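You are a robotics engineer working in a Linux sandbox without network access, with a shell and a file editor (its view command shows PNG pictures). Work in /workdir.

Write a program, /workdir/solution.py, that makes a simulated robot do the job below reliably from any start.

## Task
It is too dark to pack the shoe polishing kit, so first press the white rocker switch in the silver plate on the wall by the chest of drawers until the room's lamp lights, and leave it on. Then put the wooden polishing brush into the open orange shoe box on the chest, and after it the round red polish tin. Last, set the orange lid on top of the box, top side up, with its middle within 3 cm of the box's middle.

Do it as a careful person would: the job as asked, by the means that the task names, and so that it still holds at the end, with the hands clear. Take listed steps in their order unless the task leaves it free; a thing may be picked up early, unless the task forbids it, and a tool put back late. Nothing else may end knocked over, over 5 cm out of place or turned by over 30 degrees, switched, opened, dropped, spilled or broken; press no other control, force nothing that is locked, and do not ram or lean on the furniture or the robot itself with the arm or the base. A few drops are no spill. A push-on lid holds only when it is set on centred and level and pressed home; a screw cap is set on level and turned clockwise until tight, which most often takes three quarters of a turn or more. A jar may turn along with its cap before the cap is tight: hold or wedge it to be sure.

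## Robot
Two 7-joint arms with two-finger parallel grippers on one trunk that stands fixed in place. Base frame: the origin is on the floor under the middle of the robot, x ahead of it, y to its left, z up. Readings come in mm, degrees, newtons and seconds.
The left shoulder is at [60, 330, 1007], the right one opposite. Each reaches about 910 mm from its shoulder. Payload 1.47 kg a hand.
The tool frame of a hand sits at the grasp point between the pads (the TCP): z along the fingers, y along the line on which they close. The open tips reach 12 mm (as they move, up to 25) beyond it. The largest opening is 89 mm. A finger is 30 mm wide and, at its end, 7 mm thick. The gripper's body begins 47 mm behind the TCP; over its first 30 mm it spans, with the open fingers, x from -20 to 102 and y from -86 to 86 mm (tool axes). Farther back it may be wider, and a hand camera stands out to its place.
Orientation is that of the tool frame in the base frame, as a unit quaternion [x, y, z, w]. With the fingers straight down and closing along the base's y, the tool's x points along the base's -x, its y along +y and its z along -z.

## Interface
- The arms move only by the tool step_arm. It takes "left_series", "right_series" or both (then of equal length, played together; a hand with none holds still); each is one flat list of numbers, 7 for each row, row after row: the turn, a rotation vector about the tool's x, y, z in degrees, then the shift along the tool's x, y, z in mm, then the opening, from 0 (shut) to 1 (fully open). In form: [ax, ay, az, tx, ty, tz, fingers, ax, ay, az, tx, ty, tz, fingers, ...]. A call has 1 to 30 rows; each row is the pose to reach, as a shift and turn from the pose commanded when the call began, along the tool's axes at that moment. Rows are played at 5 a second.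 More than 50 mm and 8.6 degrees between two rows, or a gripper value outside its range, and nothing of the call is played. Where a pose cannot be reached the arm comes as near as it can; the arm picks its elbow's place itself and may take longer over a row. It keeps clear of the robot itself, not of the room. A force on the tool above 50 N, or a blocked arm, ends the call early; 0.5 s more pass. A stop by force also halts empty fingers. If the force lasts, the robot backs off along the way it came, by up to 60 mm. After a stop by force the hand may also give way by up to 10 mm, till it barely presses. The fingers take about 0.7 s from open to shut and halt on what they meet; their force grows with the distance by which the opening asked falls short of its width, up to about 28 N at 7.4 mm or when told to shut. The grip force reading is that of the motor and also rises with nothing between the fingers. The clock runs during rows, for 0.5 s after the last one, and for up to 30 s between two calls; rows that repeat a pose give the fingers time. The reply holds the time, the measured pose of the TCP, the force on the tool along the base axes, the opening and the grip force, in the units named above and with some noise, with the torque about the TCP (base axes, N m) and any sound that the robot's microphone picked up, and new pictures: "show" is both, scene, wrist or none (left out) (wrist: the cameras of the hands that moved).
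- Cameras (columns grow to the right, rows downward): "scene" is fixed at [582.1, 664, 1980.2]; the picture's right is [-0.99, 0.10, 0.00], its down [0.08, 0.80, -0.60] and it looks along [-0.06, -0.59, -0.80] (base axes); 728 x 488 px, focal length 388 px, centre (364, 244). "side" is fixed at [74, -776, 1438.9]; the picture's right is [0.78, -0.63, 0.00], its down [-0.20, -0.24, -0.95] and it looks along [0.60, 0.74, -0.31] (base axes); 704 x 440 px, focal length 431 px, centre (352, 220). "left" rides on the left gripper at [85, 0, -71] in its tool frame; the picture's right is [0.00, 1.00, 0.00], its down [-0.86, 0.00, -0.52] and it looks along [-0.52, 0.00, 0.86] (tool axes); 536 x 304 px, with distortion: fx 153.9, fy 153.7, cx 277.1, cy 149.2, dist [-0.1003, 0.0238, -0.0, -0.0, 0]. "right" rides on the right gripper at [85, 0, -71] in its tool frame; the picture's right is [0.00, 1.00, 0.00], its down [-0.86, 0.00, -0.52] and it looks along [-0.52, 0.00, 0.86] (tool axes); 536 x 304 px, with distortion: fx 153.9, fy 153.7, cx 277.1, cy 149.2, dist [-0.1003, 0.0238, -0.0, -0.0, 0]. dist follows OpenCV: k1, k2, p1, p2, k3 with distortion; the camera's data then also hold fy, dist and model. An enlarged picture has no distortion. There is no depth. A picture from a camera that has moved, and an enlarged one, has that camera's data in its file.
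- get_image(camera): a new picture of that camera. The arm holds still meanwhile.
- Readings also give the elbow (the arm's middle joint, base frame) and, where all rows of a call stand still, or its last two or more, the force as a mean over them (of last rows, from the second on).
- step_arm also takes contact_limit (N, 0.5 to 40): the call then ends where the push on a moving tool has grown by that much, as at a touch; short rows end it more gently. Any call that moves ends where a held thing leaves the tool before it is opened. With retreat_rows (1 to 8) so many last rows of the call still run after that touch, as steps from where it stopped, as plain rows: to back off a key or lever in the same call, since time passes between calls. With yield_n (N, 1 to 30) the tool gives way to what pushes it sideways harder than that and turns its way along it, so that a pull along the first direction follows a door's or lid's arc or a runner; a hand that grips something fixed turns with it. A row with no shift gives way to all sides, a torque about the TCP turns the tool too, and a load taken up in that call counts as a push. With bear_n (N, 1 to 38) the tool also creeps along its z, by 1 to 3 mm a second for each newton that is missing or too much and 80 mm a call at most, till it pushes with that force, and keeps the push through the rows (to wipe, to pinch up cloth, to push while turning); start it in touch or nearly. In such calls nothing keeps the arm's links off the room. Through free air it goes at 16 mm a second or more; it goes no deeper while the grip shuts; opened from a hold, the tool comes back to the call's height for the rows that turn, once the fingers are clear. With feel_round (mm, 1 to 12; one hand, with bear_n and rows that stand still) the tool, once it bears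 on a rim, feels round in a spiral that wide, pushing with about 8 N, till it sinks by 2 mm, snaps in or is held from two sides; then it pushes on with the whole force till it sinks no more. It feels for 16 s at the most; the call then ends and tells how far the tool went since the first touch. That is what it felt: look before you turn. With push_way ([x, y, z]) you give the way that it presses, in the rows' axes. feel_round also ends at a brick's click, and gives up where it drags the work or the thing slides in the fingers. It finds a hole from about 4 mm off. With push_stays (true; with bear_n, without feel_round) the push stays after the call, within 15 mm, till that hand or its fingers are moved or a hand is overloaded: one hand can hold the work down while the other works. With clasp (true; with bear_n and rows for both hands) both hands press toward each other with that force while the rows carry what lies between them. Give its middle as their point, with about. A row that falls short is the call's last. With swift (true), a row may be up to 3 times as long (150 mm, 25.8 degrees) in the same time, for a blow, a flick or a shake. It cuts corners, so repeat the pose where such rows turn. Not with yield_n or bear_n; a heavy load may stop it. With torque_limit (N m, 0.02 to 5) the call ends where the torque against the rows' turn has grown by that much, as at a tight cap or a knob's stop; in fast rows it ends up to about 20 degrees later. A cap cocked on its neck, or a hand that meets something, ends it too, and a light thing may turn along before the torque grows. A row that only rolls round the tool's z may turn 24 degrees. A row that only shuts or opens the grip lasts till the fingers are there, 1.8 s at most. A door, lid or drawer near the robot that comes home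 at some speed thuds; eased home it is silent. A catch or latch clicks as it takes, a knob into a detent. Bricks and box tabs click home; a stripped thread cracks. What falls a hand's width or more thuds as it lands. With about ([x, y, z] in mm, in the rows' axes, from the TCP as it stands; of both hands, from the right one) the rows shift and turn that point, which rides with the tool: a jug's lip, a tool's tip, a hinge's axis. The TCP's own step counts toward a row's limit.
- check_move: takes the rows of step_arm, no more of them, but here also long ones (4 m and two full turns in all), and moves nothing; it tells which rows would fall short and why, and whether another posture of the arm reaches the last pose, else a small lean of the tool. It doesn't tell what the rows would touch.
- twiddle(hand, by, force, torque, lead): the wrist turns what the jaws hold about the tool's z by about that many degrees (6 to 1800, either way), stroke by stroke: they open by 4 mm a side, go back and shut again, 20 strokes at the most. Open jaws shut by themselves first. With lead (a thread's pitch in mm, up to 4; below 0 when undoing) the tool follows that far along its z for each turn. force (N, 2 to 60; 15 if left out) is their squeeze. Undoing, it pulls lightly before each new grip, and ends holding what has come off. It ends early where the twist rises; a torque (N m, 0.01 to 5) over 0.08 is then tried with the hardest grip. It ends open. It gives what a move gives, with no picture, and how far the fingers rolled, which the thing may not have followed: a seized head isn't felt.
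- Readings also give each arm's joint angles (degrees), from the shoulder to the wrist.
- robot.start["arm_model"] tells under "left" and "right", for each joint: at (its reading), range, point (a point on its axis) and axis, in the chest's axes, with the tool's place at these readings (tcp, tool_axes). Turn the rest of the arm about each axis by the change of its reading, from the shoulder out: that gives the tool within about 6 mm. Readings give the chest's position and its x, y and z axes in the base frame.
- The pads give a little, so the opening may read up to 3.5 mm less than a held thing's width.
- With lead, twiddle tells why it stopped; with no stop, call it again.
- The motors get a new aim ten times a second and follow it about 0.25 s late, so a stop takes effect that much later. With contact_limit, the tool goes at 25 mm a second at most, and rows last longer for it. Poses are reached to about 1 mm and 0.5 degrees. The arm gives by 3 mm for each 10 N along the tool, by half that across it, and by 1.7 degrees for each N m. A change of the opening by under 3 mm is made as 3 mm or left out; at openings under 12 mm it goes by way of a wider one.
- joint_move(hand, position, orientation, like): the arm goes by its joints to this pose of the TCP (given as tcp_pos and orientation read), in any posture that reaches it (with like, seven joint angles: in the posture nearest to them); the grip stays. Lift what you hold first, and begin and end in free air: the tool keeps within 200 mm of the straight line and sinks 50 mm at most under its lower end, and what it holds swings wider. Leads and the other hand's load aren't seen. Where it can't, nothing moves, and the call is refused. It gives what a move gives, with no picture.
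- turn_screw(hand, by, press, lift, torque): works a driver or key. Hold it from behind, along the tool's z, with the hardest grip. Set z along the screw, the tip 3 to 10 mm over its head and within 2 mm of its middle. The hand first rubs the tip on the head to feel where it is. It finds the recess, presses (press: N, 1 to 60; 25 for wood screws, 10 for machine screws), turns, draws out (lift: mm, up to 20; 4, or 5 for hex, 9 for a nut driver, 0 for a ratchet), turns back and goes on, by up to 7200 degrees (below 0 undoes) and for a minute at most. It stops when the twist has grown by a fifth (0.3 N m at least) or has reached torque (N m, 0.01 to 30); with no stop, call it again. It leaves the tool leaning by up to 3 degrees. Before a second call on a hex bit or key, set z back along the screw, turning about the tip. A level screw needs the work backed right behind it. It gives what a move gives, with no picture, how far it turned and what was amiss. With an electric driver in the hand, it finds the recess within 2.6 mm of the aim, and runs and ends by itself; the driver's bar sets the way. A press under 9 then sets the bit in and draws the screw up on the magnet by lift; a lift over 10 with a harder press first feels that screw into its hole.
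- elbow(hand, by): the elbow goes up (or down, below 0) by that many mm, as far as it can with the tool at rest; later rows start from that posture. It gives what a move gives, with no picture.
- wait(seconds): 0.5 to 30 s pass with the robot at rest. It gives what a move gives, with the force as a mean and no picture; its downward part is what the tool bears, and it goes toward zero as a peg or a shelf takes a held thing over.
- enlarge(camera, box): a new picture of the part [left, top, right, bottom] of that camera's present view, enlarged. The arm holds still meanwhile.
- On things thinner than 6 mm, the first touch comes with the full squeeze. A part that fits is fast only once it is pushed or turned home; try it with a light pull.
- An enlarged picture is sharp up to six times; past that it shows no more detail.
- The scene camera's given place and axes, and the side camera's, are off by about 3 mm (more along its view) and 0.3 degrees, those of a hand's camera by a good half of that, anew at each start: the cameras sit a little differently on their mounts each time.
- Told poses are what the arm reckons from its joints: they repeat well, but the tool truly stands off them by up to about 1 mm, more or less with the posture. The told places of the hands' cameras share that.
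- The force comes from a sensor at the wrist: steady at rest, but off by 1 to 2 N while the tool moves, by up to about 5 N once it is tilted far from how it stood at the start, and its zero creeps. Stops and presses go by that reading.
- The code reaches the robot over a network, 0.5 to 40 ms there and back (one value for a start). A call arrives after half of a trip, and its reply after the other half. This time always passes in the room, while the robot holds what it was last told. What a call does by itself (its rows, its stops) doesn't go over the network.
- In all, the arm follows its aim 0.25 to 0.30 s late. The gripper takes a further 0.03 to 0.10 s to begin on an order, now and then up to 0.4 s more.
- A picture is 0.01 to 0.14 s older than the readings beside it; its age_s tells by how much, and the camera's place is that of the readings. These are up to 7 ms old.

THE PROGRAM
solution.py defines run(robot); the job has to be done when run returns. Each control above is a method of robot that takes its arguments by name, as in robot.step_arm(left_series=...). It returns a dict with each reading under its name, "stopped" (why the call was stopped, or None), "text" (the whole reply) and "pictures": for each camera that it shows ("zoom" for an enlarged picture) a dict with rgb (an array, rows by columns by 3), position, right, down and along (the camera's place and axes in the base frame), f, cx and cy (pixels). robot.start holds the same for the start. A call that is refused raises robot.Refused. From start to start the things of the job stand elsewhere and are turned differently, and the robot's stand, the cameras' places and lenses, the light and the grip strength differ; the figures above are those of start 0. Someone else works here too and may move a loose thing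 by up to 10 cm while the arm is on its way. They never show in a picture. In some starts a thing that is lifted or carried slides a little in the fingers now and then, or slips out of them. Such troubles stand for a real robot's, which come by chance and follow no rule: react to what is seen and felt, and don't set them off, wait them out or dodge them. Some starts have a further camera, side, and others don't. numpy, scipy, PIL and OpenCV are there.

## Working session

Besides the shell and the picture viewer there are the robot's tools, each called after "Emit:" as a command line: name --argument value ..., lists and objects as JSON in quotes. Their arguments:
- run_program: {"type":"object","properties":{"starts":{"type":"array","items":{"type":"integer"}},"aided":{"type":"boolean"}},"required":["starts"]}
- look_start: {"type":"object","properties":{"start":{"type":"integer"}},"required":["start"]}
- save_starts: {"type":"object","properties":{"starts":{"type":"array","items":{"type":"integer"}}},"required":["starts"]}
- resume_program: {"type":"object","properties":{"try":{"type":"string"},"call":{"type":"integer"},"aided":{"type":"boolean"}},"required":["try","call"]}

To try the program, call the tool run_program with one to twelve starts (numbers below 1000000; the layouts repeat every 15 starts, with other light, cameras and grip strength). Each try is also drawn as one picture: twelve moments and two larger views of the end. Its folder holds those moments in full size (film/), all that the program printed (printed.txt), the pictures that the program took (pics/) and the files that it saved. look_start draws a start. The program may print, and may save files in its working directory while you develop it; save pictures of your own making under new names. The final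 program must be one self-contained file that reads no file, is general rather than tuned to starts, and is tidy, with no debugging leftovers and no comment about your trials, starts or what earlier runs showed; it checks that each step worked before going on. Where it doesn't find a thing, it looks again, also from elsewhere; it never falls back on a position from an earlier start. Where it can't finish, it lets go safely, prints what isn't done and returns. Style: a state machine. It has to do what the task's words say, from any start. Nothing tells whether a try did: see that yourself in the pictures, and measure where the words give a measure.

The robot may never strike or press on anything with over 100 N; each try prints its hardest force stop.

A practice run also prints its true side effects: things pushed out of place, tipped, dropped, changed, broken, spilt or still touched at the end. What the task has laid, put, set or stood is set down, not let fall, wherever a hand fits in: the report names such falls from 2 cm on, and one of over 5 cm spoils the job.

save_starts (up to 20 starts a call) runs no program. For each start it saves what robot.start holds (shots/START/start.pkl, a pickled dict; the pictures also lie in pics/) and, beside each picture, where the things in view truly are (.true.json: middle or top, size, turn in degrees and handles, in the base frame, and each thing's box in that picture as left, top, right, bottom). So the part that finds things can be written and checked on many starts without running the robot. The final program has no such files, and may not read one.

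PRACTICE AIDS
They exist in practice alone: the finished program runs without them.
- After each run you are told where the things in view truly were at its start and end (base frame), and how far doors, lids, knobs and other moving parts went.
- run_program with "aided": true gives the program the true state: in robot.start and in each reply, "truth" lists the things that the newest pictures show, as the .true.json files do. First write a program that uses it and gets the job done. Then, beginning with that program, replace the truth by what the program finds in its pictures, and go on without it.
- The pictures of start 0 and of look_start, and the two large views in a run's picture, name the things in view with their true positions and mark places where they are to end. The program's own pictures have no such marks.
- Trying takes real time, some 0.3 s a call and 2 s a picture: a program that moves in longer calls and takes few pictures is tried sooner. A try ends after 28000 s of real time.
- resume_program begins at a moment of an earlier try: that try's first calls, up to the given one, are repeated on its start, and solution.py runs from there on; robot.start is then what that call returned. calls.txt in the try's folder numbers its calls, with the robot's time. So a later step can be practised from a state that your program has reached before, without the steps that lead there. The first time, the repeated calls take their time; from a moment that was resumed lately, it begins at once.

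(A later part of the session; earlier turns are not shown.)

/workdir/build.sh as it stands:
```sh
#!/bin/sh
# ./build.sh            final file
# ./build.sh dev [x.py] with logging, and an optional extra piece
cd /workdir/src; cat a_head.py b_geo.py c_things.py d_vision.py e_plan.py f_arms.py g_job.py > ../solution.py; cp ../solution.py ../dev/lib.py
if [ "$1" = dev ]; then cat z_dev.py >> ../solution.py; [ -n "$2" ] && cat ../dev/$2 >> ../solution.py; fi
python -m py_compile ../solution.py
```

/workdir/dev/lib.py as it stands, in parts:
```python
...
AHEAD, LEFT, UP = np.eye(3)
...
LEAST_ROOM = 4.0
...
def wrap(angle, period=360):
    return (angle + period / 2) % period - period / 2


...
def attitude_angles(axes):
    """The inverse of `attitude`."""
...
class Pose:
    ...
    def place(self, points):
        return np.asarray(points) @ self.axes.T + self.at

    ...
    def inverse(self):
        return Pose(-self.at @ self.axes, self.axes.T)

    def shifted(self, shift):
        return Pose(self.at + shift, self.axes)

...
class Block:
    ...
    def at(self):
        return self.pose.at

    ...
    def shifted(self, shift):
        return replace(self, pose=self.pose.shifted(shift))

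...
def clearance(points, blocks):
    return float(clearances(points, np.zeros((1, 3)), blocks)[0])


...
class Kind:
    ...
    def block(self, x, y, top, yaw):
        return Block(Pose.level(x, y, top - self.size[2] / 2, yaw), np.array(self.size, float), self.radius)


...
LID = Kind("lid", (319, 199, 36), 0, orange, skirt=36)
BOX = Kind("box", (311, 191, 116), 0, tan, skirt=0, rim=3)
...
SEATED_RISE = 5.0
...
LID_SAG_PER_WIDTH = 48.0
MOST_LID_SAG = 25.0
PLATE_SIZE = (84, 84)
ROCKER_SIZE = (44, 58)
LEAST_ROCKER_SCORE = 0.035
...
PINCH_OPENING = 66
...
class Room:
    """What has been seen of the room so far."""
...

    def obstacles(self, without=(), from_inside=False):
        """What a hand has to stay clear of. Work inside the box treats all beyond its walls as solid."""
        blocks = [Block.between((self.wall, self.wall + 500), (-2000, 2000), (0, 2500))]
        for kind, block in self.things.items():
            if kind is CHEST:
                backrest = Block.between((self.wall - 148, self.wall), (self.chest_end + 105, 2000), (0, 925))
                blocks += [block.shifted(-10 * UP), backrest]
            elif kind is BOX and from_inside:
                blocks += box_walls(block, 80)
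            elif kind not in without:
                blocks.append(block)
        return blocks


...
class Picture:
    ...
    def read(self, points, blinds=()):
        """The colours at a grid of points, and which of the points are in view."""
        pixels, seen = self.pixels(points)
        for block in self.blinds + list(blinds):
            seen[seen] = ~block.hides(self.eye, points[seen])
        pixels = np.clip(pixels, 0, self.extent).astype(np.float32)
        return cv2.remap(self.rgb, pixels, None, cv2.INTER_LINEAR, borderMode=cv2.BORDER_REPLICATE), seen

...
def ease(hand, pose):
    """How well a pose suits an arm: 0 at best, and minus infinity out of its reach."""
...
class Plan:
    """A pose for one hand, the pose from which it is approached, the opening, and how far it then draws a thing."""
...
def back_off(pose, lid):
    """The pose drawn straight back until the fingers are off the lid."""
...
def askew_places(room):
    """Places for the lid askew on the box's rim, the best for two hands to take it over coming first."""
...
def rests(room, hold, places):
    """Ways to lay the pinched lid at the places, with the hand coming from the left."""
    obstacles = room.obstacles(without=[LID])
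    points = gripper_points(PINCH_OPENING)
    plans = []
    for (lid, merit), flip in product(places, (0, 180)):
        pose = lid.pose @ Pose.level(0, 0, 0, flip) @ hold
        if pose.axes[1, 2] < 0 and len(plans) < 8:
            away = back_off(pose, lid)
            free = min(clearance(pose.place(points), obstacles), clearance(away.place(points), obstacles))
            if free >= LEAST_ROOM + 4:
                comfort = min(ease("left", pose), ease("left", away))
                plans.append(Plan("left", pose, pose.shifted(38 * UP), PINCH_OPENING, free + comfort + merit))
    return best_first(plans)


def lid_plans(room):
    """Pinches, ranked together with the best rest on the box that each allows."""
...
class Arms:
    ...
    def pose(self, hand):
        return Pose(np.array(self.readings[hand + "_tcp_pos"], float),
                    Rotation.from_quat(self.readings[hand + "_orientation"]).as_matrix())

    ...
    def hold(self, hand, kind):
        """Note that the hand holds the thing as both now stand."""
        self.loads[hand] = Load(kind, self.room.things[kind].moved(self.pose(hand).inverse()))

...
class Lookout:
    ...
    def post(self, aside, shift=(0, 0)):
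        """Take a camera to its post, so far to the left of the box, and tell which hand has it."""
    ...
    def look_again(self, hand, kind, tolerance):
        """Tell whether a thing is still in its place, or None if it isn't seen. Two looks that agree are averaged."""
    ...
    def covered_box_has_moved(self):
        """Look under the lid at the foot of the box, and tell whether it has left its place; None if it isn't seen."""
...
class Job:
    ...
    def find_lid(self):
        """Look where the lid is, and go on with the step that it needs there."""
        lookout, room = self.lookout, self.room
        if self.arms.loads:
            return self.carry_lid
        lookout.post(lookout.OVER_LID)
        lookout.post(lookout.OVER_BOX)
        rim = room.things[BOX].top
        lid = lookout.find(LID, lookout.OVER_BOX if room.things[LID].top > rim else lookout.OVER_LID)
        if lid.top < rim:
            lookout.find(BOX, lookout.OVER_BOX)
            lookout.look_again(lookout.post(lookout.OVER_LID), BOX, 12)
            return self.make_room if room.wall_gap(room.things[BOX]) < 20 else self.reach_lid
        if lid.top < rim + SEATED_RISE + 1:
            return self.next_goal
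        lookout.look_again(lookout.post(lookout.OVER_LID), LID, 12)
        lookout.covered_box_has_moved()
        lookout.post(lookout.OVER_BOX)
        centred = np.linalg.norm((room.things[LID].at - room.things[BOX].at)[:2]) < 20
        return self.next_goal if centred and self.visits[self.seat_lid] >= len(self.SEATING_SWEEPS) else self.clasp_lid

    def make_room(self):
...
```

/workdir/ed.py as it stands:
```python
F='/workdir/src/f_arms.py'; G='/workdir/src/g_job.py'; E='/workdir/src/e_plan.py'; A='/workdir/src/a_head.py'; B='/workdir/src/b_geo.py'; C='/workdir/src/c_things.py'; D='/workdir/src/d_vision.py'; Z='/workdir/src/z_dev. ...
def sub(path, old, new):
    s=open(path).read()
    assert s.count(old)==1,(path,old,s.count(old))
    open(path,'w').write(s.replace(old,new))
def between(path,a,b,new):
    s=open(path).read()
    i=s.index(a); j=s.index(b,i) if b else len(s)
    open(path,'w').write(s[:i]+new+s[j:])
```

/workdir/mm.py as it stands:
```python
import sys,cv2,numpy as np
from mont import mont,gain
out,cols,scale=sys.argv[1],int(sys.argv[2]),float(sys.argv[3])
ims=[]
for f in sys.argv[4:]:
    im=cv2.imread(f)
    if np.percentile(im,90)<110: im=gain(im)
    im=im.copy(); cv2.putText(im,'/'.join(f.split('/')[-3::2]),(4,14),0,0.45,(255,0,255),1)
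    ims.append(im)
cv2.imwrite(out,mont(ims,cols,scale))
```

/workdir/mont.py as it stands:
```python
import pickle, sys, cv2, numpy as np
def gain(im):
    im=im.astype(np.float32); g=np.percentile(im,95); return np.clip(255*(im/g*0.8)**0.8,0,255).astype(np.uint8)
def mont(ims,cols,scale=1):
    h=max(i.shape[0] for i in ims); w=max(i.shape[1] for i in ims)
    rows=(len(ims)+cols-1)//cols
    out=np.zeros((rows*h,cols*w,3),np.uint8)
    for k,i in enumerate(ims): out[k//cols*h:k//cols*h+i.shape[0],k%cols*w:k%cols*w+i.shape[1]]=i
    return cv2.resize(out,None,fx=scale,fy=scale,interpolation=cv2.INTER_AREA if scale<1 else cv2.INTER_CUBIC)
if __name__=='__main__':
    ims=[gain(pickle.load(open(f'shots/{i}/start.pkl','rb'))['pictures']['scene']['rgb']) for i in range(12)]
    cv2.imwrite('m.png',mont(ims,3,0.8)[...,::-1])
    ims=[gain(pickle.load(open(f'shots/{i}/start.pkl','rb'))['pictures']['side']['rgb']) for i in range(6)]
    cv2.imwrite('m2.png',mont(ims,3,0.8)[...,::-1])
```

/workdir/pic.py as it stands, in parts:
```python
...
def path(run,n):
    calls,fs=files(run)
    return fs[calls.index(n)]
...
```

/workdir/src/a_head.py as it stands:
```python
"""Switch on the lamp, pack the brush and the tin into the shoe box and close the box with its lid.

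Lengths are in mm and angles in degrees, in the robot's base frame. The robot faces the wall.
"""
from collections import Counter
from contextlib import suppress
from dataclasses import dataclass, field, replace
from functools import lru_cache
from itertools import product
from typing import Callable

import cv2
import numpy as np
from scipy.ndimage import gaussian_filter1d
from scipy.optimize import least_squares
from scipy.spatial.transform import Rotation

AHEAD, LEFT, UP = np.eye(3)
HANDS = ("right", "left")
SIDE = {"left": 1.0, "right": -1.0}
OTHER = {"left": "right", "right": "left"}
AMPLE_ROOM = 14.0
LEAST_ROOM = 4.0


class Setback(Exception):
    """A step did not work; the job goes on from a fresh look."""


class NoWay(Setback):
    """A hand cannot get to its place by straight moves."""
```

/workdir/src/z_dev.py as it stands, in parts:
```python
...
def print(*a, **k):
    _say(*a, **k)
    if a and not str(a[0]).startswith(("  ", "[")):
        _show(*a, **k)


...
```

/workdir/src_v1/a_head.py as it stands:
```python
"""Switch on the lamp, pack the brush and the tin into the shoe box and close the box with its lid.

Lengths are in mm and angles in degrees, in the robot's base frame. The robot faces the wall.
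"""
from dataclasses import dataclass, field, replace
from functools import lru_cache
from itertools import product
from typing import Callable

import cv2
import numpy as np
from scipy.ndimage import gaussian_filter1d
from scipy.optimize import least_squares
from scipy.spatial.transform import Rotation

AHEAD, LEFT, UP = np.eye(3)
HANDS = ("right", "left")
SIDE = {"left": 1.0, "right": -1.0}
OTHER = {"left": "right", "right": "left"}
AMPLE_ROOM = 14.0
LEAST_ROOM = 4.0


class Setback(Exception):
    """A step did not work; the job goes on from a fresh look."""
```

```bash
cd /workdir && cp dev/lib.py /tmp/lib_old.py && python - <<'E'
from ed import *
sub(E,'''            away = back_off(pose, lid)
            free = min(clearance(pose.place(points), obstacles), clearance(away.place(points), obstacles))
            if free >= LEAST_ROOM + 4:
                comfort = min(ease("left", pose), ease("left", away))
                plans.append(Plan("left", pose, pose.shifted(38 * UP), PINCH_OPENING, free + comfort + merit))
''','''            away = back_off(pose, lid)
            comfort = min(ease("left", pose), ease("left", away))
            if np.isfinite(comfort):
                free = min(clearance(pose.place(points), obstacles), clearance(away.place(points), obstacles))
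                if free >= LEAST_ROOM + 4:
                    plans.append(Plan("left", pose, pose.shifted(38 * UP), PINCH_OPENING, free + comfort + merit))
''')
sub(G,'''        if lid.top < rim + SEATED_RISE + 1:
            return self.next_goal
        lookout.look_again(lookout.post(lookout.OVER_LID), LID, 12)
        lookout.covered_box_has_moved()
        lookout.post(lookout.OVER_BOX)
        centred = np.linalg.norm((room.things[LID].at - room.things[BOX].at)[:2]) < 20
        return self.next_goal if centred and self.visits[self.seat_lid] >= len(self.SEATING_SWEEPS) else self.clasp_lid
''','''        seated = lid.top < rim + SEATED_RISE + 1
        if not (seated and room.lid_is_centred()):
            lookout.look_again(lookout.post(lookout.OVER_LID), LID, 12)
            lookout.covered_box_has_moved()
            lookout.post(lookout.OVER_BOX)
        out_of_tries = self.visits[self.seat_lid] >= len(self.SEATING_SWEEPS)
        return self.next_goal if room.lid_is_centred() and (seated or out_of_tries) else self.clasp_lid
''')
sub(C,'''    def obstacles(self, without=(), from_inside=False):''','''    def lid_is_centred(self):
        return np.linalg.norm((self.things[LID].at - self.things[BOX].at)[:2]) < MOST_LID_OFFSET

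    def obstacles(self, without=(), from_inside=False):''')
sub(C,'''MOST_LID_SAG = 25.0
''','''MOST_LID_SAG = 25.0
MOST_LID_OFFSET = 22.0
''')
E
./build.sh && cat > /tmp/cmp.py <<'E'
import sys,re,glob,time; sys.path.insert(0,'/workdir/dev'); sys.path.insert(0,'/tmp')
import lib as N, lib_old as O, numpy as np
for f in sorted(glob.glob('/workdir/runs/04[34]_*/log.txt'))[:15]:
    L=open(f).read(); L=L[:L.index('-> reach_lid')]
    g=lambda k:[(eval(a),float(b)) for a,b in re.findall(r'> find %s -> <(\[[^\]]*\]) yaw (-?[\d.]+)'%k,L)][-1]
    wall=eval(re.findall(r'find_rocker -> \((\[[^\]]*\])',L)[-1])[0]+13
    s=f.split('/')[3]
    for M in (O,N):
        room=M.Room(wall=wall)
        room.things={k:k.block(*g(k.name)[0][:2],top,g(k.name)[1]) for k,top in ((M.BOX,976),(M.LID,896),(M.CHEST,860))}
        t=time.time(); P=M.lid_plans(room); t=time.time()-t
        p=P[0]; hold=room.things[M.LID].pose.inverse()@p.pose
        R=M.rests(room,hold,M.askew_places(room)); lid=R[0].pose@hold.inverse()
        s+=f' | n={len(P)} spin {M.attitude_angles(p.pose.axes)[0]:.0f} m {p.merit:.1f} rests {len(R)} skew {M.wrap(lid.yaw-room.things[M.BOX].pose.yaw,180):.0f} near {room.things[M.BOX].at[0]-lid.at[0]:.0f} {t:.1f}s'
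    print(s)
E
python /tmp/cmp.py
```

```text
043_start36 | n=3 spin 60 m 21.6 rests 8 skew 30 near 45 0.2s | n=5 spin 60 m 21.6 rests 8 skew 30 near 45 0.1s
043_start37 | n=3 spin 45 m 26.6 rests 8 skew 30 near 0 0.2s | n=5 spin 45 m 26.6 rests 8 skew 30 near 0 0.2s
043_start38 | n=4 spin 45 m 25.1 rests 7 skew 30 near 0 0.2s | n=6 spin 45 m 25.1 rests 8 skew 30 near 0 0.2s
043_start39 | n=3 spin 75 m 22.0 rests 8 skew 25 near 45 0.2s | n=6 spin 75 m 22.0 rests 8 skew 25 near 45 0.1s
043_start40 | n=2 spin 75 m 23.9 rests 8 skew 25 near 30 0.2s | n=5 spin 75 m 23.9 rests 8 skew 25 near 30 0.1s
043_start41 | n=3 spin 60 m 22.7 rests 8 skew 30 near 30 0.2s | n=6 spin 60 m 22.7 rests 8 skew 30 near 30 0.2s
043_start42 | n=3 spin 45 m 26.4 rests 8 skew 30 near 0 0.2s | n=5 spin 45 m 26.4 rests 8 skew 30 near 0 0.2s
043_start43 | n=3 spin 45 m 23.9 rests 5 skew 40 near 30 0.2s | n=5 spin 45 m 23.9 rests 8 skew 40 near 30 0.2s
043_start44 | n=2 spin 60 m 24.1 rests 4 skew 40 near 0 0.2s | n=5 spin 60 m 24.1 rests 8 skew 40 near 0 0.2s
043_start45 | n=3 spin 60 m 24.5 rests 8 skew 30 near 45 0.2s | n=5 spin 60 m 24.5 rests 8 skew 30 near 45 0.1s
043_start46 | n=5 spin 45 m 27.2 rests 8 skew 25 near -0 0.2s | n=5 spin 45 m 27.2 rests 8 skew 25 near -0 0.2s
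043_start47 | n=3 spin 75 m 17.7 rests 6 skew 25 near 45 0.2s | n=4 spin 75 m 17.7 rests 6 skew 25 near 45 0.1s
044_start48 | n=3 spin 75 m 23.1 rests 6 skew 25 near 45 0.2s | n=5 spin 75 m 23.1 rests 6 skew 25 near 45 0.1s
044_start49 | n=3 spin 60 m 23.0 rests 8 skew 25 near -0 0.2s | n=6 spin 60 m 23.0 rests 8 skew 25 near -0 0.2s
044_start50 | n=2 spin 45 m 20.4 rests 3 skew 40 near 15 0.2s | n=5 spin 45 m 20.4 rests 8 skew 40 near 15 0.2s
```

```bash
cd /workdir && ./build.sh && grep -c "" solution.py && grep -n -i -E "truth|open\(|pickle|debug|todo|trial|start [0-9]" solution.py; awk 'length>120' solution.py | wc -l; md5sum solution.py
```

```text
1502
0
198df7725ae1ee973a97375809c24995  solution.py
```

Emit:
run_program --starts '[1005,1006,1007,1008,1009,1010,1011,1012,1013,1014,1015,1016]'

```text
start 1005: the program ran to its end; ended at 247 s after 225 calls; force stops 0; side effects: none; picture: runs/045_start1005/film.png
truly, at the start (base frame, mm): light switch rocker middle [786.0, -330.0, 1243.0], turned to -7.0 degrees (shut -7.0, open 7.0); black polishing brush middle [427.0, -156.0, 878.0], turned 146.0 degrees; shoe box middle [622.0, 30.0, 918.0], turned -180.0 degrees; sealed shoe polish tin middle [664.0, -157.0, 871.0], turned 142.0 degrees; box lid middle [622.0, 320.0, 878.0], turned 90.0 degrees
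truly, at the end (base frame, mm): light switch rocker middle [786.0, -330.0, 1243.0], turned to 7.0 degrees (shut -7.0, open 7.0); black polishing brush middle [549.0, 14.0, 882.0], turned -150.0 degrees; shoe box middle [611.0, 23.0, 918.0], turned 180.0 degrees; sealed shoe polish tin middle [694.0, 58.0, 875.0], turned -178.0 degrees; box lid middle [611.0, 23.0, 963.0], turned 0.0 degrees
truly, parts that move: light switch rocker turns from -7 (shut) to 7 (open) degrees: -7 at the start, -7 to 7 on the way, 7 at the end; top chest drawer slides from 0 (shut) to 313 (open) mm: 0 at the start, 0 to 0 on the way, 0 at the end; second chest drawer slides from 0 (shut) to 313 (open) mm: 0 at the start, 0 to 0 on the way, 0 at the end
The kit is packed.

start 1006: the program ran to its end; ended at 243 s after 210 calls; force stops 0; side effects: none; picture: runs/045_start1006/film.png
truly, at the start (base frame, mm): light switch rocker middle [686.0, -330.0, 1243.0], turned to -7.0 degrees (shut -7.0, open 7.0); black polishing brush middle [437.0, -212.0, 878.0], turned 161.0 degrees; shoe box middle [467.0, 16.0, 918.0], turned -167.0 degrees; sealed shoe polish tin middle [646.0, -210.0, 871.0], turned -145.0 degrees; box lid middle [512.0, 320.0, 878.0], turned 90.0 degrees
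truly, at the end (base frame, mm): light switch rocker middle [686.0, -330.0, 1243.0], turned to 7.0 degrees (shut -7.0, open 7.0); black polishing brush middle [401.0, -14.0, 882.0], turned -137.0 degrees; shoe box middle [460.0, 7.0, 918.0], turned -167.0 degrees; sealed shoe polish tin middle [527.0, 42.0, 875.0], turned -142.0 degrees; box lid middle [460.0, 6.0, 963.0], turned 13.0 degrees
truly, parts that move: light switch rocker turns from -7 (shut) to 7 (open) degrees: -7 at the start, -7 to 7 on the way, 7 at the end; top chest drawer slides from 0 (shut) to 313 (open) mm: 0 at the start, 0 to 0 on the way, 0 at the end; second chest drawer slides from 0 (shut) to 313 (open) mm: 0 at the start, 0 to 0 on the way, 0 at the end
The kit is packed.

start 1007: the program ran to its end; ended at 292 s after 260 calls; force stops 0; side effects: none; picture: runs/045_start1007/film.png
truly, at the start (base frame, mm): light switch rocker middle [786.0, -280.0, 1243.0], turned to -7.0 degrees (shut -7.0, open 7.0); black polishing brush middle [594.0, -119.0, 878.0], turned -82.0 degrees; shoe box middle [631.0, 80.0, 918.0], turned 180.0 degrees; sealed shoe polish tin middle [739.0, -97.0, 871.0], turned -129.0 degrees; box lid middle [631.0, 370.0, 878.0], turned 90.0 degrees
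truly, at the end (base frame, mm): light switch rocker middle [786.0, -280.0, 1243.0], turned to 7.0 degrees (shut -7.0, open 7.0); black polishing brush middle [546.0, 73.0, 882.0], turned 40.0 degrees; shoe box middle [610.0, 73.0, 918.0], turned -180.0 degrees; sealed shoe polish tin middle [680.0, 93.0, 875.0], turned -138.0 degrees; box lid middle [610.0, 73.0, 963.0], turned 1.0 degrees
truly, parts that move: light switch rocker turns from -7 (shut) to 7 (open) degrees: -7 at the start, -7 to 7 on the way, 7 at the end; top chest drawer slides from 0 (shut) to 313 (open) mm: 0 at the start, 0 to 0 on the way, 0 at the end; second chest drawer slides from 0 (shut) to 313 (open) mm: 0 at the start, 0 to 0 on the way, 0 at the end
Trying to put the brush into the box: the brush slipped out of the fingers.
The kit is packed.

start 1008: the program ran to its end; ended at 260 s after 225 calls; force stops 0; side effects: none; picture: runs/045_start1008/film.png
truly, at the start (base frame, mm): light switch rocker middle [786.0, -280.0, 1243.0], turned to -7.0 degrees (shut -7.0, open 7.0); black polishing brush middle [426.0, 100.0, 878.0], turned 78.0 degrees; shoe box middle [635.0, 86.0, 918.0], turned 179.0 degrees; sealed shoe polish tin middle [714.0, -119.0, 871.0], turned 26.0 degrees; box lid middle [598.0, 370.0, 878.0], turned 90.0 degrees
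truly, at the end (base frame, mm): light switch rocker middle [786.0, -280.0, 1243.0], turned to 7.0 degrees (shut -7.0, open 7.0); black polishing brush middle [685.0, 89.0, 882.0], turned 50.0 degrees; shoe box middle [610.0, 80.0, 918.0], turned 179.0 degrees; sealed shoe polish tin middle [566.0, 100.0, 875.0], turned 25.0 degrees; box lid middle [610.0, 80.0, 963.0], turned -1.0 degrees
truly, parts that move: light switch rocker turns from -7 (shut) to 7 (open) degrees: -7 at the start, -7 to 7 on the way, 7 at the end; top chest drawer slides from 0 (shut) to 313 (open) mm: 0 at the start, 0 to 0 on the way, 0 at the end; second chest drawer slides from 0 (shut) to 313 (open) mm: 0 at the start, 0 to 0 on the way, 0 at the end
The kit is packed.

start 1009: the program ran to its end; ended at 246 s after 207 calls; force stops 0; side effects: none; picture: runs/045_start1009/film.png
truly, at the start (base frame, mm): light switch rocker middle [786.0, -280.0, 1243.0], turned to -7.0 degrees (shut -7.0, open 7.0); black polishing brush middle [531.0, -73.0, 878.0], turned 12.0 degrees; shoe box middle [536.0, 80.0, 918.0], turned -180.0 degrees; sealed shoe polish tin middle [697.0, -156.0, 871.0], turned 85.0 degrees; box lid middle [536.0, 370.0, 878.0], turned 90.0 degrees
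truly, at the end (base frame, mm): light switch rocker middle [786.0, -280.0, 1243.0], turned to 7.0 degrees (shut -7.0, open 7.0); black polishing brush middle [609.0, 75.0, 882.0], turned -60.0 degrees; shoe box middle [528.0, 73.0, 918.0], turned 180.0 degrees; sealed shoe polish tin middle [510.0, 94.0, 875.0], turned 104.0 degrees; box lid middle [528.0, 73.0, 963.0], turned 0.0 degrees
truly, parts that move: light switch rocker turns from -7 (shut) to 7 (open) degrees: -7 at the start, -7 to 7 on the way, 7 at the end; top chest drawer slides from 0 (shut) to 313 (open) mm: 0 at the start, 0 to 0 on the way, 0 at the end; second chest drawer slides from 0 (shut) to 313 (open) mm: 0 at the start, 0 to 0 on the way, 0 at the end
The kit is packed.

start 1010: the program ran to its end; ended at 241 s after 207 calls; force stops 0; side effects: none; picture: runs/045_start1010/film.png
truly, at the start (base frame, mm): light switch rocker middle [736.0, -330.0, 1243.0], turned to -7.0 degrees (shut -7.0, open 7.0); black polishing brush middle [391.0, -196.0, 878.0], turned -132.0 degrees; shoe box middle [541.0, 14.0, 918.0], turned -3.0 degrees; sealed shoe polish tin middle [536.0, -214.0, 871.0], turned 113.0 degrees; box lid middle [550.0, 320.0, 878.0], turned 90.0 degrees
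truly, at the end (base frame, mm): light switch rocker middle [736.0, -330.0, 1243.0], turned to 7.0 degrees (shut -7.0, open 7.0); black polishing brush middle [469.0, 3.0, 882.0], turned -150.0 degrees; shoe box middle [533.0, 9.0, 918.0], turned -4.0 degrees; sealed shoe polish tin middle [606.0, 22.0, 875.0], turned 129.0 degrees; box lid middle [533.0, 8.0, 963.0], turned -4.0 degrees
truly, parts that move: light switch rocker turns from -7 (shut) to 7 (open) degrees: -7 at the start, -7 to 7 on the way, 7 at the end; top chest drawer slides from 0 (shut) to 313 (open) mm: 0 at the start, 0 to 0 on the way, 0 at the end; second chest drawer slides from 0 (shut) to 313 (open) mm: 0 at the start, 0 to 0 on the way, 0 at the end
The kit is packed.

start 1011: the program ran to its end; ended at 232 s after 207 calls; force stops 0; side effects: none; picture: runs/045_start1011/film.png
truly, at the start (base frame, mm): light switch rocker middle [786.0, -330.0, 1243.0], turned to -7.0 degrees (shut -7.0, open 7.0); black polishing brush middle [499.0, -189.0, 878.0], turned 102.0 degrees; shoe box middle [613.0, 30.0, 918.0], turned 180.0 degrees; sealed shoe polish tin middle [656.0, -166.0, 871.0], turned 56.0 degrees; box lid middle [613.0, 320.0, 878.0], turned 90.0 degrees
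truly, at the end (base frame, mm): light switch rocker middle [786.0, -330.0, 1243.0], turned to 7.0 degrees (shut -7.0, open 7.0); black polishing brush middle [541.0, 20.0, 882.0], turned -140.0 degrees; shoe box middle [605.0, 25.0, 918.0], turned 180.0 degrees; sealed shoe polish tin middle [667.0, 44.0, 875.0], turned 77.0 degrees; box lid middle [605.0, 24.0, 963.0], turned 0.0 degrees
truly, parts that move: light switch rocker turns from -7 (shut) to 7 (open) degrees: -7 at the start, -7 to 7 on the way, 7 at the end; top chest drawer slides from 0 (shut) to 313 (open) mm: 0 at the start, 0 to 0 on the way, 0 at the end; second chest drawer slides from 0 (shut) to 313 (open) mm: 0 at the start, 0 to 0 on the way, 0 at the end
The kit is packed.

start 1012: the program ran to its end; ended at 226 s after 202 calls; force stops 0; side effects: none; picture: runs/045_start1012/film.png
truly, at the start (base frame, mm): light switch rocker middle [786.0, -330.0, 1243.0], turned to -7.0 degrees (shut -7.0, open 7.0); black polishing brush middle [461.0, -200.0, 878.0], turned -158.0 degrees; shoe box middle [524.0, 30.0, 918.0], turned 180.0 degrees; sealed shoe polish tin middle [636.0, -199.0, 871.0], turned 107.0 degrees; box lid middle [524.0, 320.0, 878.0], turned 90.0 degrees
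truly, at the end (base frame, mm): light switch rocker middle [786.0, -330.0, 1243.0], turned to 7.0 degrees (shut -7.0, open 7.0); black polishing brush middle [456.0, 11.0, 882.0], turned -140.0 degrees; shoe box middle [518.0, 22.0, 918.0], turned 180.0 degrees; sealed shoe polish tin middle [577.0, 37.0, 875.0], turned 133.0 degrees; box lid middle [518.0, 22.0, 963.0], turned 0.0 degrees
truly, parts that move: light switch rocker turns from -7 (shut) to 7 (open) degrees: -7 at the start, -7 to 7 on the way, 7 at the end; top chest drawer slides from 0 (shut) to 313 (open) mm: 0 at the start, 0 to 0 on the way, 0 at the end; second chest drawer slides from 0 (shut) to 313 (open) mm: 0 at the start, 0 to 0 on the way, 0 at the end
The kit is packed.

start 1013: the program ran to its end; ended at 271 s after 236 calls; force stops 0; side effects: none; picture: runs/045_start1013/film.png
truly, at the start (base frame, mm): light switch rocker middle [786.0, -280.0, 1243.0], turned to -7.0 degrees (shut -7.0, open 7.0); black polishing brush middle [448.0, -155.0, 878.0], turned 28.0 degrees; shoe box middle [522.0, 80.0, 918.0], turned -180.0 degrees; sealed shoe polish tin middle [597.0, -100.0, 871.0], turned 93.0 degrees; box lid middle [522.0, 370.0, 878.0], turned 90.0 degrees
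truly, at the end (base frame, mm): light switch rocker middle [786.0, -280.0, 1243.0], turned to 7.0 degrees (shut -7.0, open 7.0); black polishing brush middle [450.0, 65.0, 882.0], turned 40.0 degrees; shoe box middle [514.0, 73.0, 918.0], turned 180.0 degrees; sealed shoe polish tin middle [576.0, 91.0, 875.0], turned 104.0 degrees; box lid middle [514.0, 72.0, 963.0], turned 0.0 degrees
truly, parts that move: light switch rocker turns from -7 (shut) to 7 (open) degrees: -7 at the start, -7 to 7 on the way, 7 at the end; top chest drawer slides from 0 (shut) to 313 (open) mm: 0 at the start, 0 to 0 on the way, 0 at the end; second chest drawer slides from 0 (shut) to 313 (open) mm: 0 at the start, 0 to 0 on the way, 0 at the end
The kit is packed.

start 1014: the program ran to its end; ended at 294 s after 265 calls; force stops 0; side effects: none; picture: runs/045_start1014/film.png
truly, at the start (base frame, mm): light switch rocker middle [786.0, -280.0, 1243.0], turned to -7.0 degrees (shut -7.0, open 7.0); black polishing brush middle [593.0, -120.0, 878.0], turned -168.0 degrees; shoe box middle [610.0, 80.0, 918.0], turned 180.0 degrees; sealed shoe polish tin middle [739.0, -86.0, 871.0], turned 10.0 degrees; box lid middle [610.0, 370.0, 878.0], turned 90.0 degrees
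truly, at the end (base frame, mm): light switch rocker middle [786.0, -280.0, 1243.0], turned to 7.0 degrees (shut -7.0, open 7.0); black polishing brush middle [537.0, 74.0, 882.0], turned -140.0 degrees; shoe box middle [603.0, 74.0, 918.0], turned 180.0 degrees; sealed shoe polish tin middle [703.0, 91.0, 875.0], turned 30.0 degrees; box lid middle [603.0, 73.0, 963.0], turned 0.0 degrees
truly, parts that move: light switch rocker turns from -7 (shut) to 7 (open) degrees: -7 at the start, -7 to 7 on the way, 7 at the end; top chest drawer slides from 0 (shut) to 313 (open) mm: 0 at the start, 0 to 0 on the way, 0 at the end; second chest drawer slides from 0 (shut) to 313 (open) mm: 0 at the start, 0 to 0 on the way, 0 at the end
Trying to put the tin into the box: the tin slipped out of the fingers.
The kit is packed.

start 1015: the program ran to its end; ended at 303 s after 254 calls; force stops 0; side effects: none; picture: runs/045_start1015/film.png
truly, at the start (base frame, mm): light switch rocker middle [736.0, -230.0, 1243.0], turned to -7.0 degrees (shut -7.0, open 7.0); black polishing brush middle [455.0, -69.0, 878.0], turned -138.0 degrees; shoe box middle [586.0, 130.0, 918.0], turned 180.0 degrees; sealed shoe polish tin middle [689.0, -113.0, 871.0], turned -172.0 degrees; box lid middle [586.0, 420.0, 878.0], turned 90.0 degrees
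truly, at the end (base frame, mm): light switch rocker middle [736.0, -230.0, 1243.0], turned to 7.0 degrees (shut -7.0, open 7.0); black polishing brush middle [498.0, 123.0, 882.0], turned -140.0 degrees; shoe box middle [560.0, 124.0, 918.0], turned 180.0 degrees; box lid middle [560.0, 124.0, 963.0], turned 0.0 degrees
truly, parts that move: light switch rocker turns from -7 (shut) to 7 (open) degrees: -7 at the start, -7 to 7 on the way, 7 at the end; top chest drawer slides from 0 (shut) to 313 (open) mm: 0 at the start, 0 to 0 on the way, 0 at the end; second chest drawer slides from 0 (shut) to 313 (open) mm: 0 at the start, 0 to 0 on the way, 0 at the end
The kit is packed.

start 1016: the program ran to its end; ended at 254 s after 218 calls; force stops 0; side effects: none; picture: runs/045_start1016/film.png
truly, at the start (base frame, mm): light switch rocker middle [736.0, -280.0, 1243.0], turned to -7.0 degrees (shut -7.0, open 7.0); black polishing brush middle [404.0, -139.0, 878.0], turned -23.0 degrees; shoe box middle [567.0, 80.0, 918.0], turned 180.0 degrees; sealed shoe polish tin middle [548.0, -86.0, 871.0], turned 160.0 degrees; box lid middle [567.0, 370.0, 878.0], turned 90.0 degrees
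truly, at the end (base frame, mm): light switch rocker middle [736.0, -280.0, 1243.0], turned to 7.0 degrees (shut -7.0, open 7.0); black polishing brush middle [494.0, 64.0, 882.0], turned 40.0 degrees; shoe box middle [559.0, 73.0, 918.0], turned 180.0 degrees; sealed shoe polish tin middle [631.0, 110.0, 875.0], turned 157.0 degrees; box lid middle [559.0, 73.0, 963.0], turned 0.0 degrees
truly, parts that move: light switch rocker turns from -7 (shut) to 7 (open) degrees: -7 at the start, -7 to 7 on the way, 7 at the end; top chest drawer slides from 0 (shut) to 313 (open) mm: 0 at the start, 0 to 0 on the way, 0 at the end; second chest drawer slides from 0 (shut) to 313 (open) mm: 0 at the start, 0 to 0 on the way, 0 at the end
The kit is packed.
```

View /workdir/runs/045_start1015/film.png

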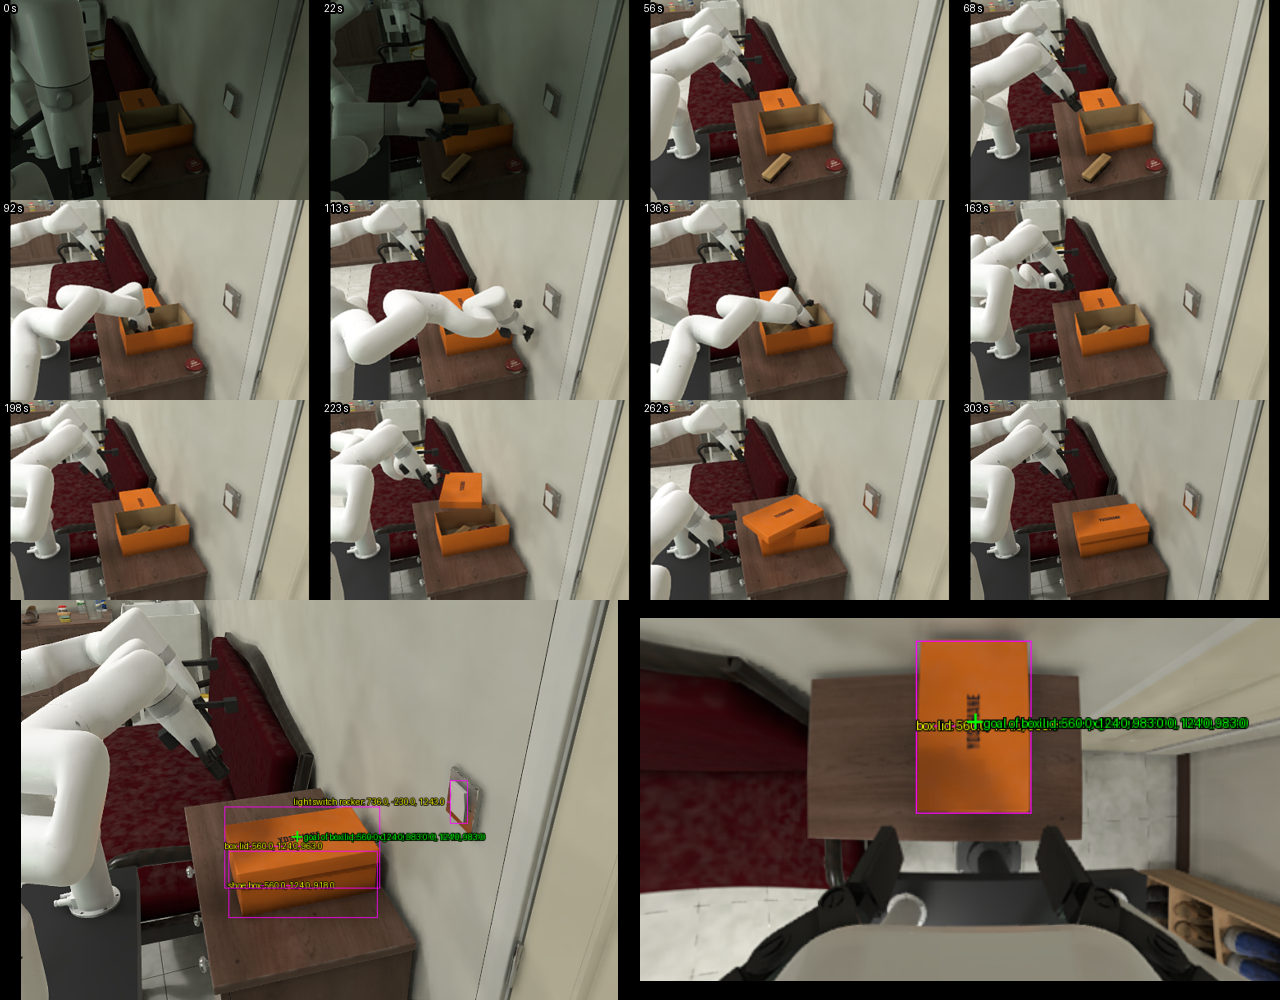

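```bash
cd /workdir && ls runs/045_start1015 runs/045_start1015/film; ls runs/045_start1015/pics | grep -v json | tr '\n' ' '; cat pic.py; head -5 runs/045_start1015/calls.txt | cut -c1-200
```

```text
runs/045_start1015:
calls.txt
film
film.png
pics
printed.txt
solution.py

runs/045_start1015/film:
00_0s.png
01_22s.png
02_56s.png
03_68s.png
04_92s.png
05_113s.png
06_136s.png
07_163s.png
08_198s.png
09_223s.png
10_262s.png
11_303s.png
000_left.png 000_right.png 000_scene.png 000_side.png 008_right.png 009_zoom.png 013_right.png 014_zoom.png 015_right.png 023_right.png 030_right.png 031_zoom.png 034_left.png 035_zoom.png 040_right.png 041_zoom.png 044_right.png 045_zoom.png 046_right.png 047_zoom.png 053_left.png 054_zoom.png 055_right.png 056_zoom.png 059_right.png 060_zoom.png 065_right.png 069_left.png 070_zoom.png 080_right.png 081_zoom.png 082_left.png 083_zoom.png 084_right.png 085_zoom.png 086_right.png 087_zoom.png 088_left.png 089_zoom.png 094_right.png 095_zoom.png 100_left.png 101_zoom.png 102_right.png 103_zoom.png 105_right.png 106_zoom.png 111_right.png 112_zoom.png 117_left.png 118_zoom.png 127_right.png 128_zoom.png 129_left.png 130_zoom.png 131_right.png 133_zoom.png 134_left.png 135_zoom.png 136_right.png 137_zoom.png 138_left.png 139_zoom.png 149_left.png 150_zoom.png 151_right.png 152_zoom.png 153_left.png 154_zoom.png 160_right.png 161_zoom.png 163_right.png 164_zoom.png 169_right.png 170_zoom.png 183_left.png 184_zoom.png 185_right.png 186_zoom.png 187_left.png 188_zoom.png 193_right.png 194_zoom.png 197_right.png 198_zoom.png 202_right.png 203_zoom.png 204_right.png 205_zoom.png 237_right.png 238_zoom.png 241_right.png 242_zoom.png 254_right.png 255_zoom.png 256_left.png 257_zoom.png 261_right.png 262_zoom.png 283_right.png 284_zoom.png import sys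,glob,os,re
def files(run):
    calls=[int(n) for n in re.findall(r'#(\d+) (?:get_image|enlarge)',open(f'/workdir/runs/{run}/log.txt').read())]
    fs=sorted((f for f in glob.glob(f'/workdir/runs/{run}/pics/*.png') if 'scene' not in f and 'side' not in f),key=lambda f:int(os.path.basename(f).split('_')[0]))
    return calls,fs[len(fs)-len(calls):]
def path(run,n):
    calls,fs=files(run)
    return fs[calls.index(n)]
if __name__=='__main__':
    run=sys.argv[1]
    print(' '.join(path(run,int(n)) for n in sys.argv[2:]))
1 0.1 s check_move
2 5.3 s step_arm
3 5.3 s check_move
4 11.9 s step_arm
5 13.1 s step_arm
```

```bash
cd /workdir && P=runs/045_start1015/pics && python mm.py m.png 2 1.2 $P/202_right.png $P/237_right.png runs/045_start1015/film/09_223s.png $P/283_right.png
```

```text
(no output)
```

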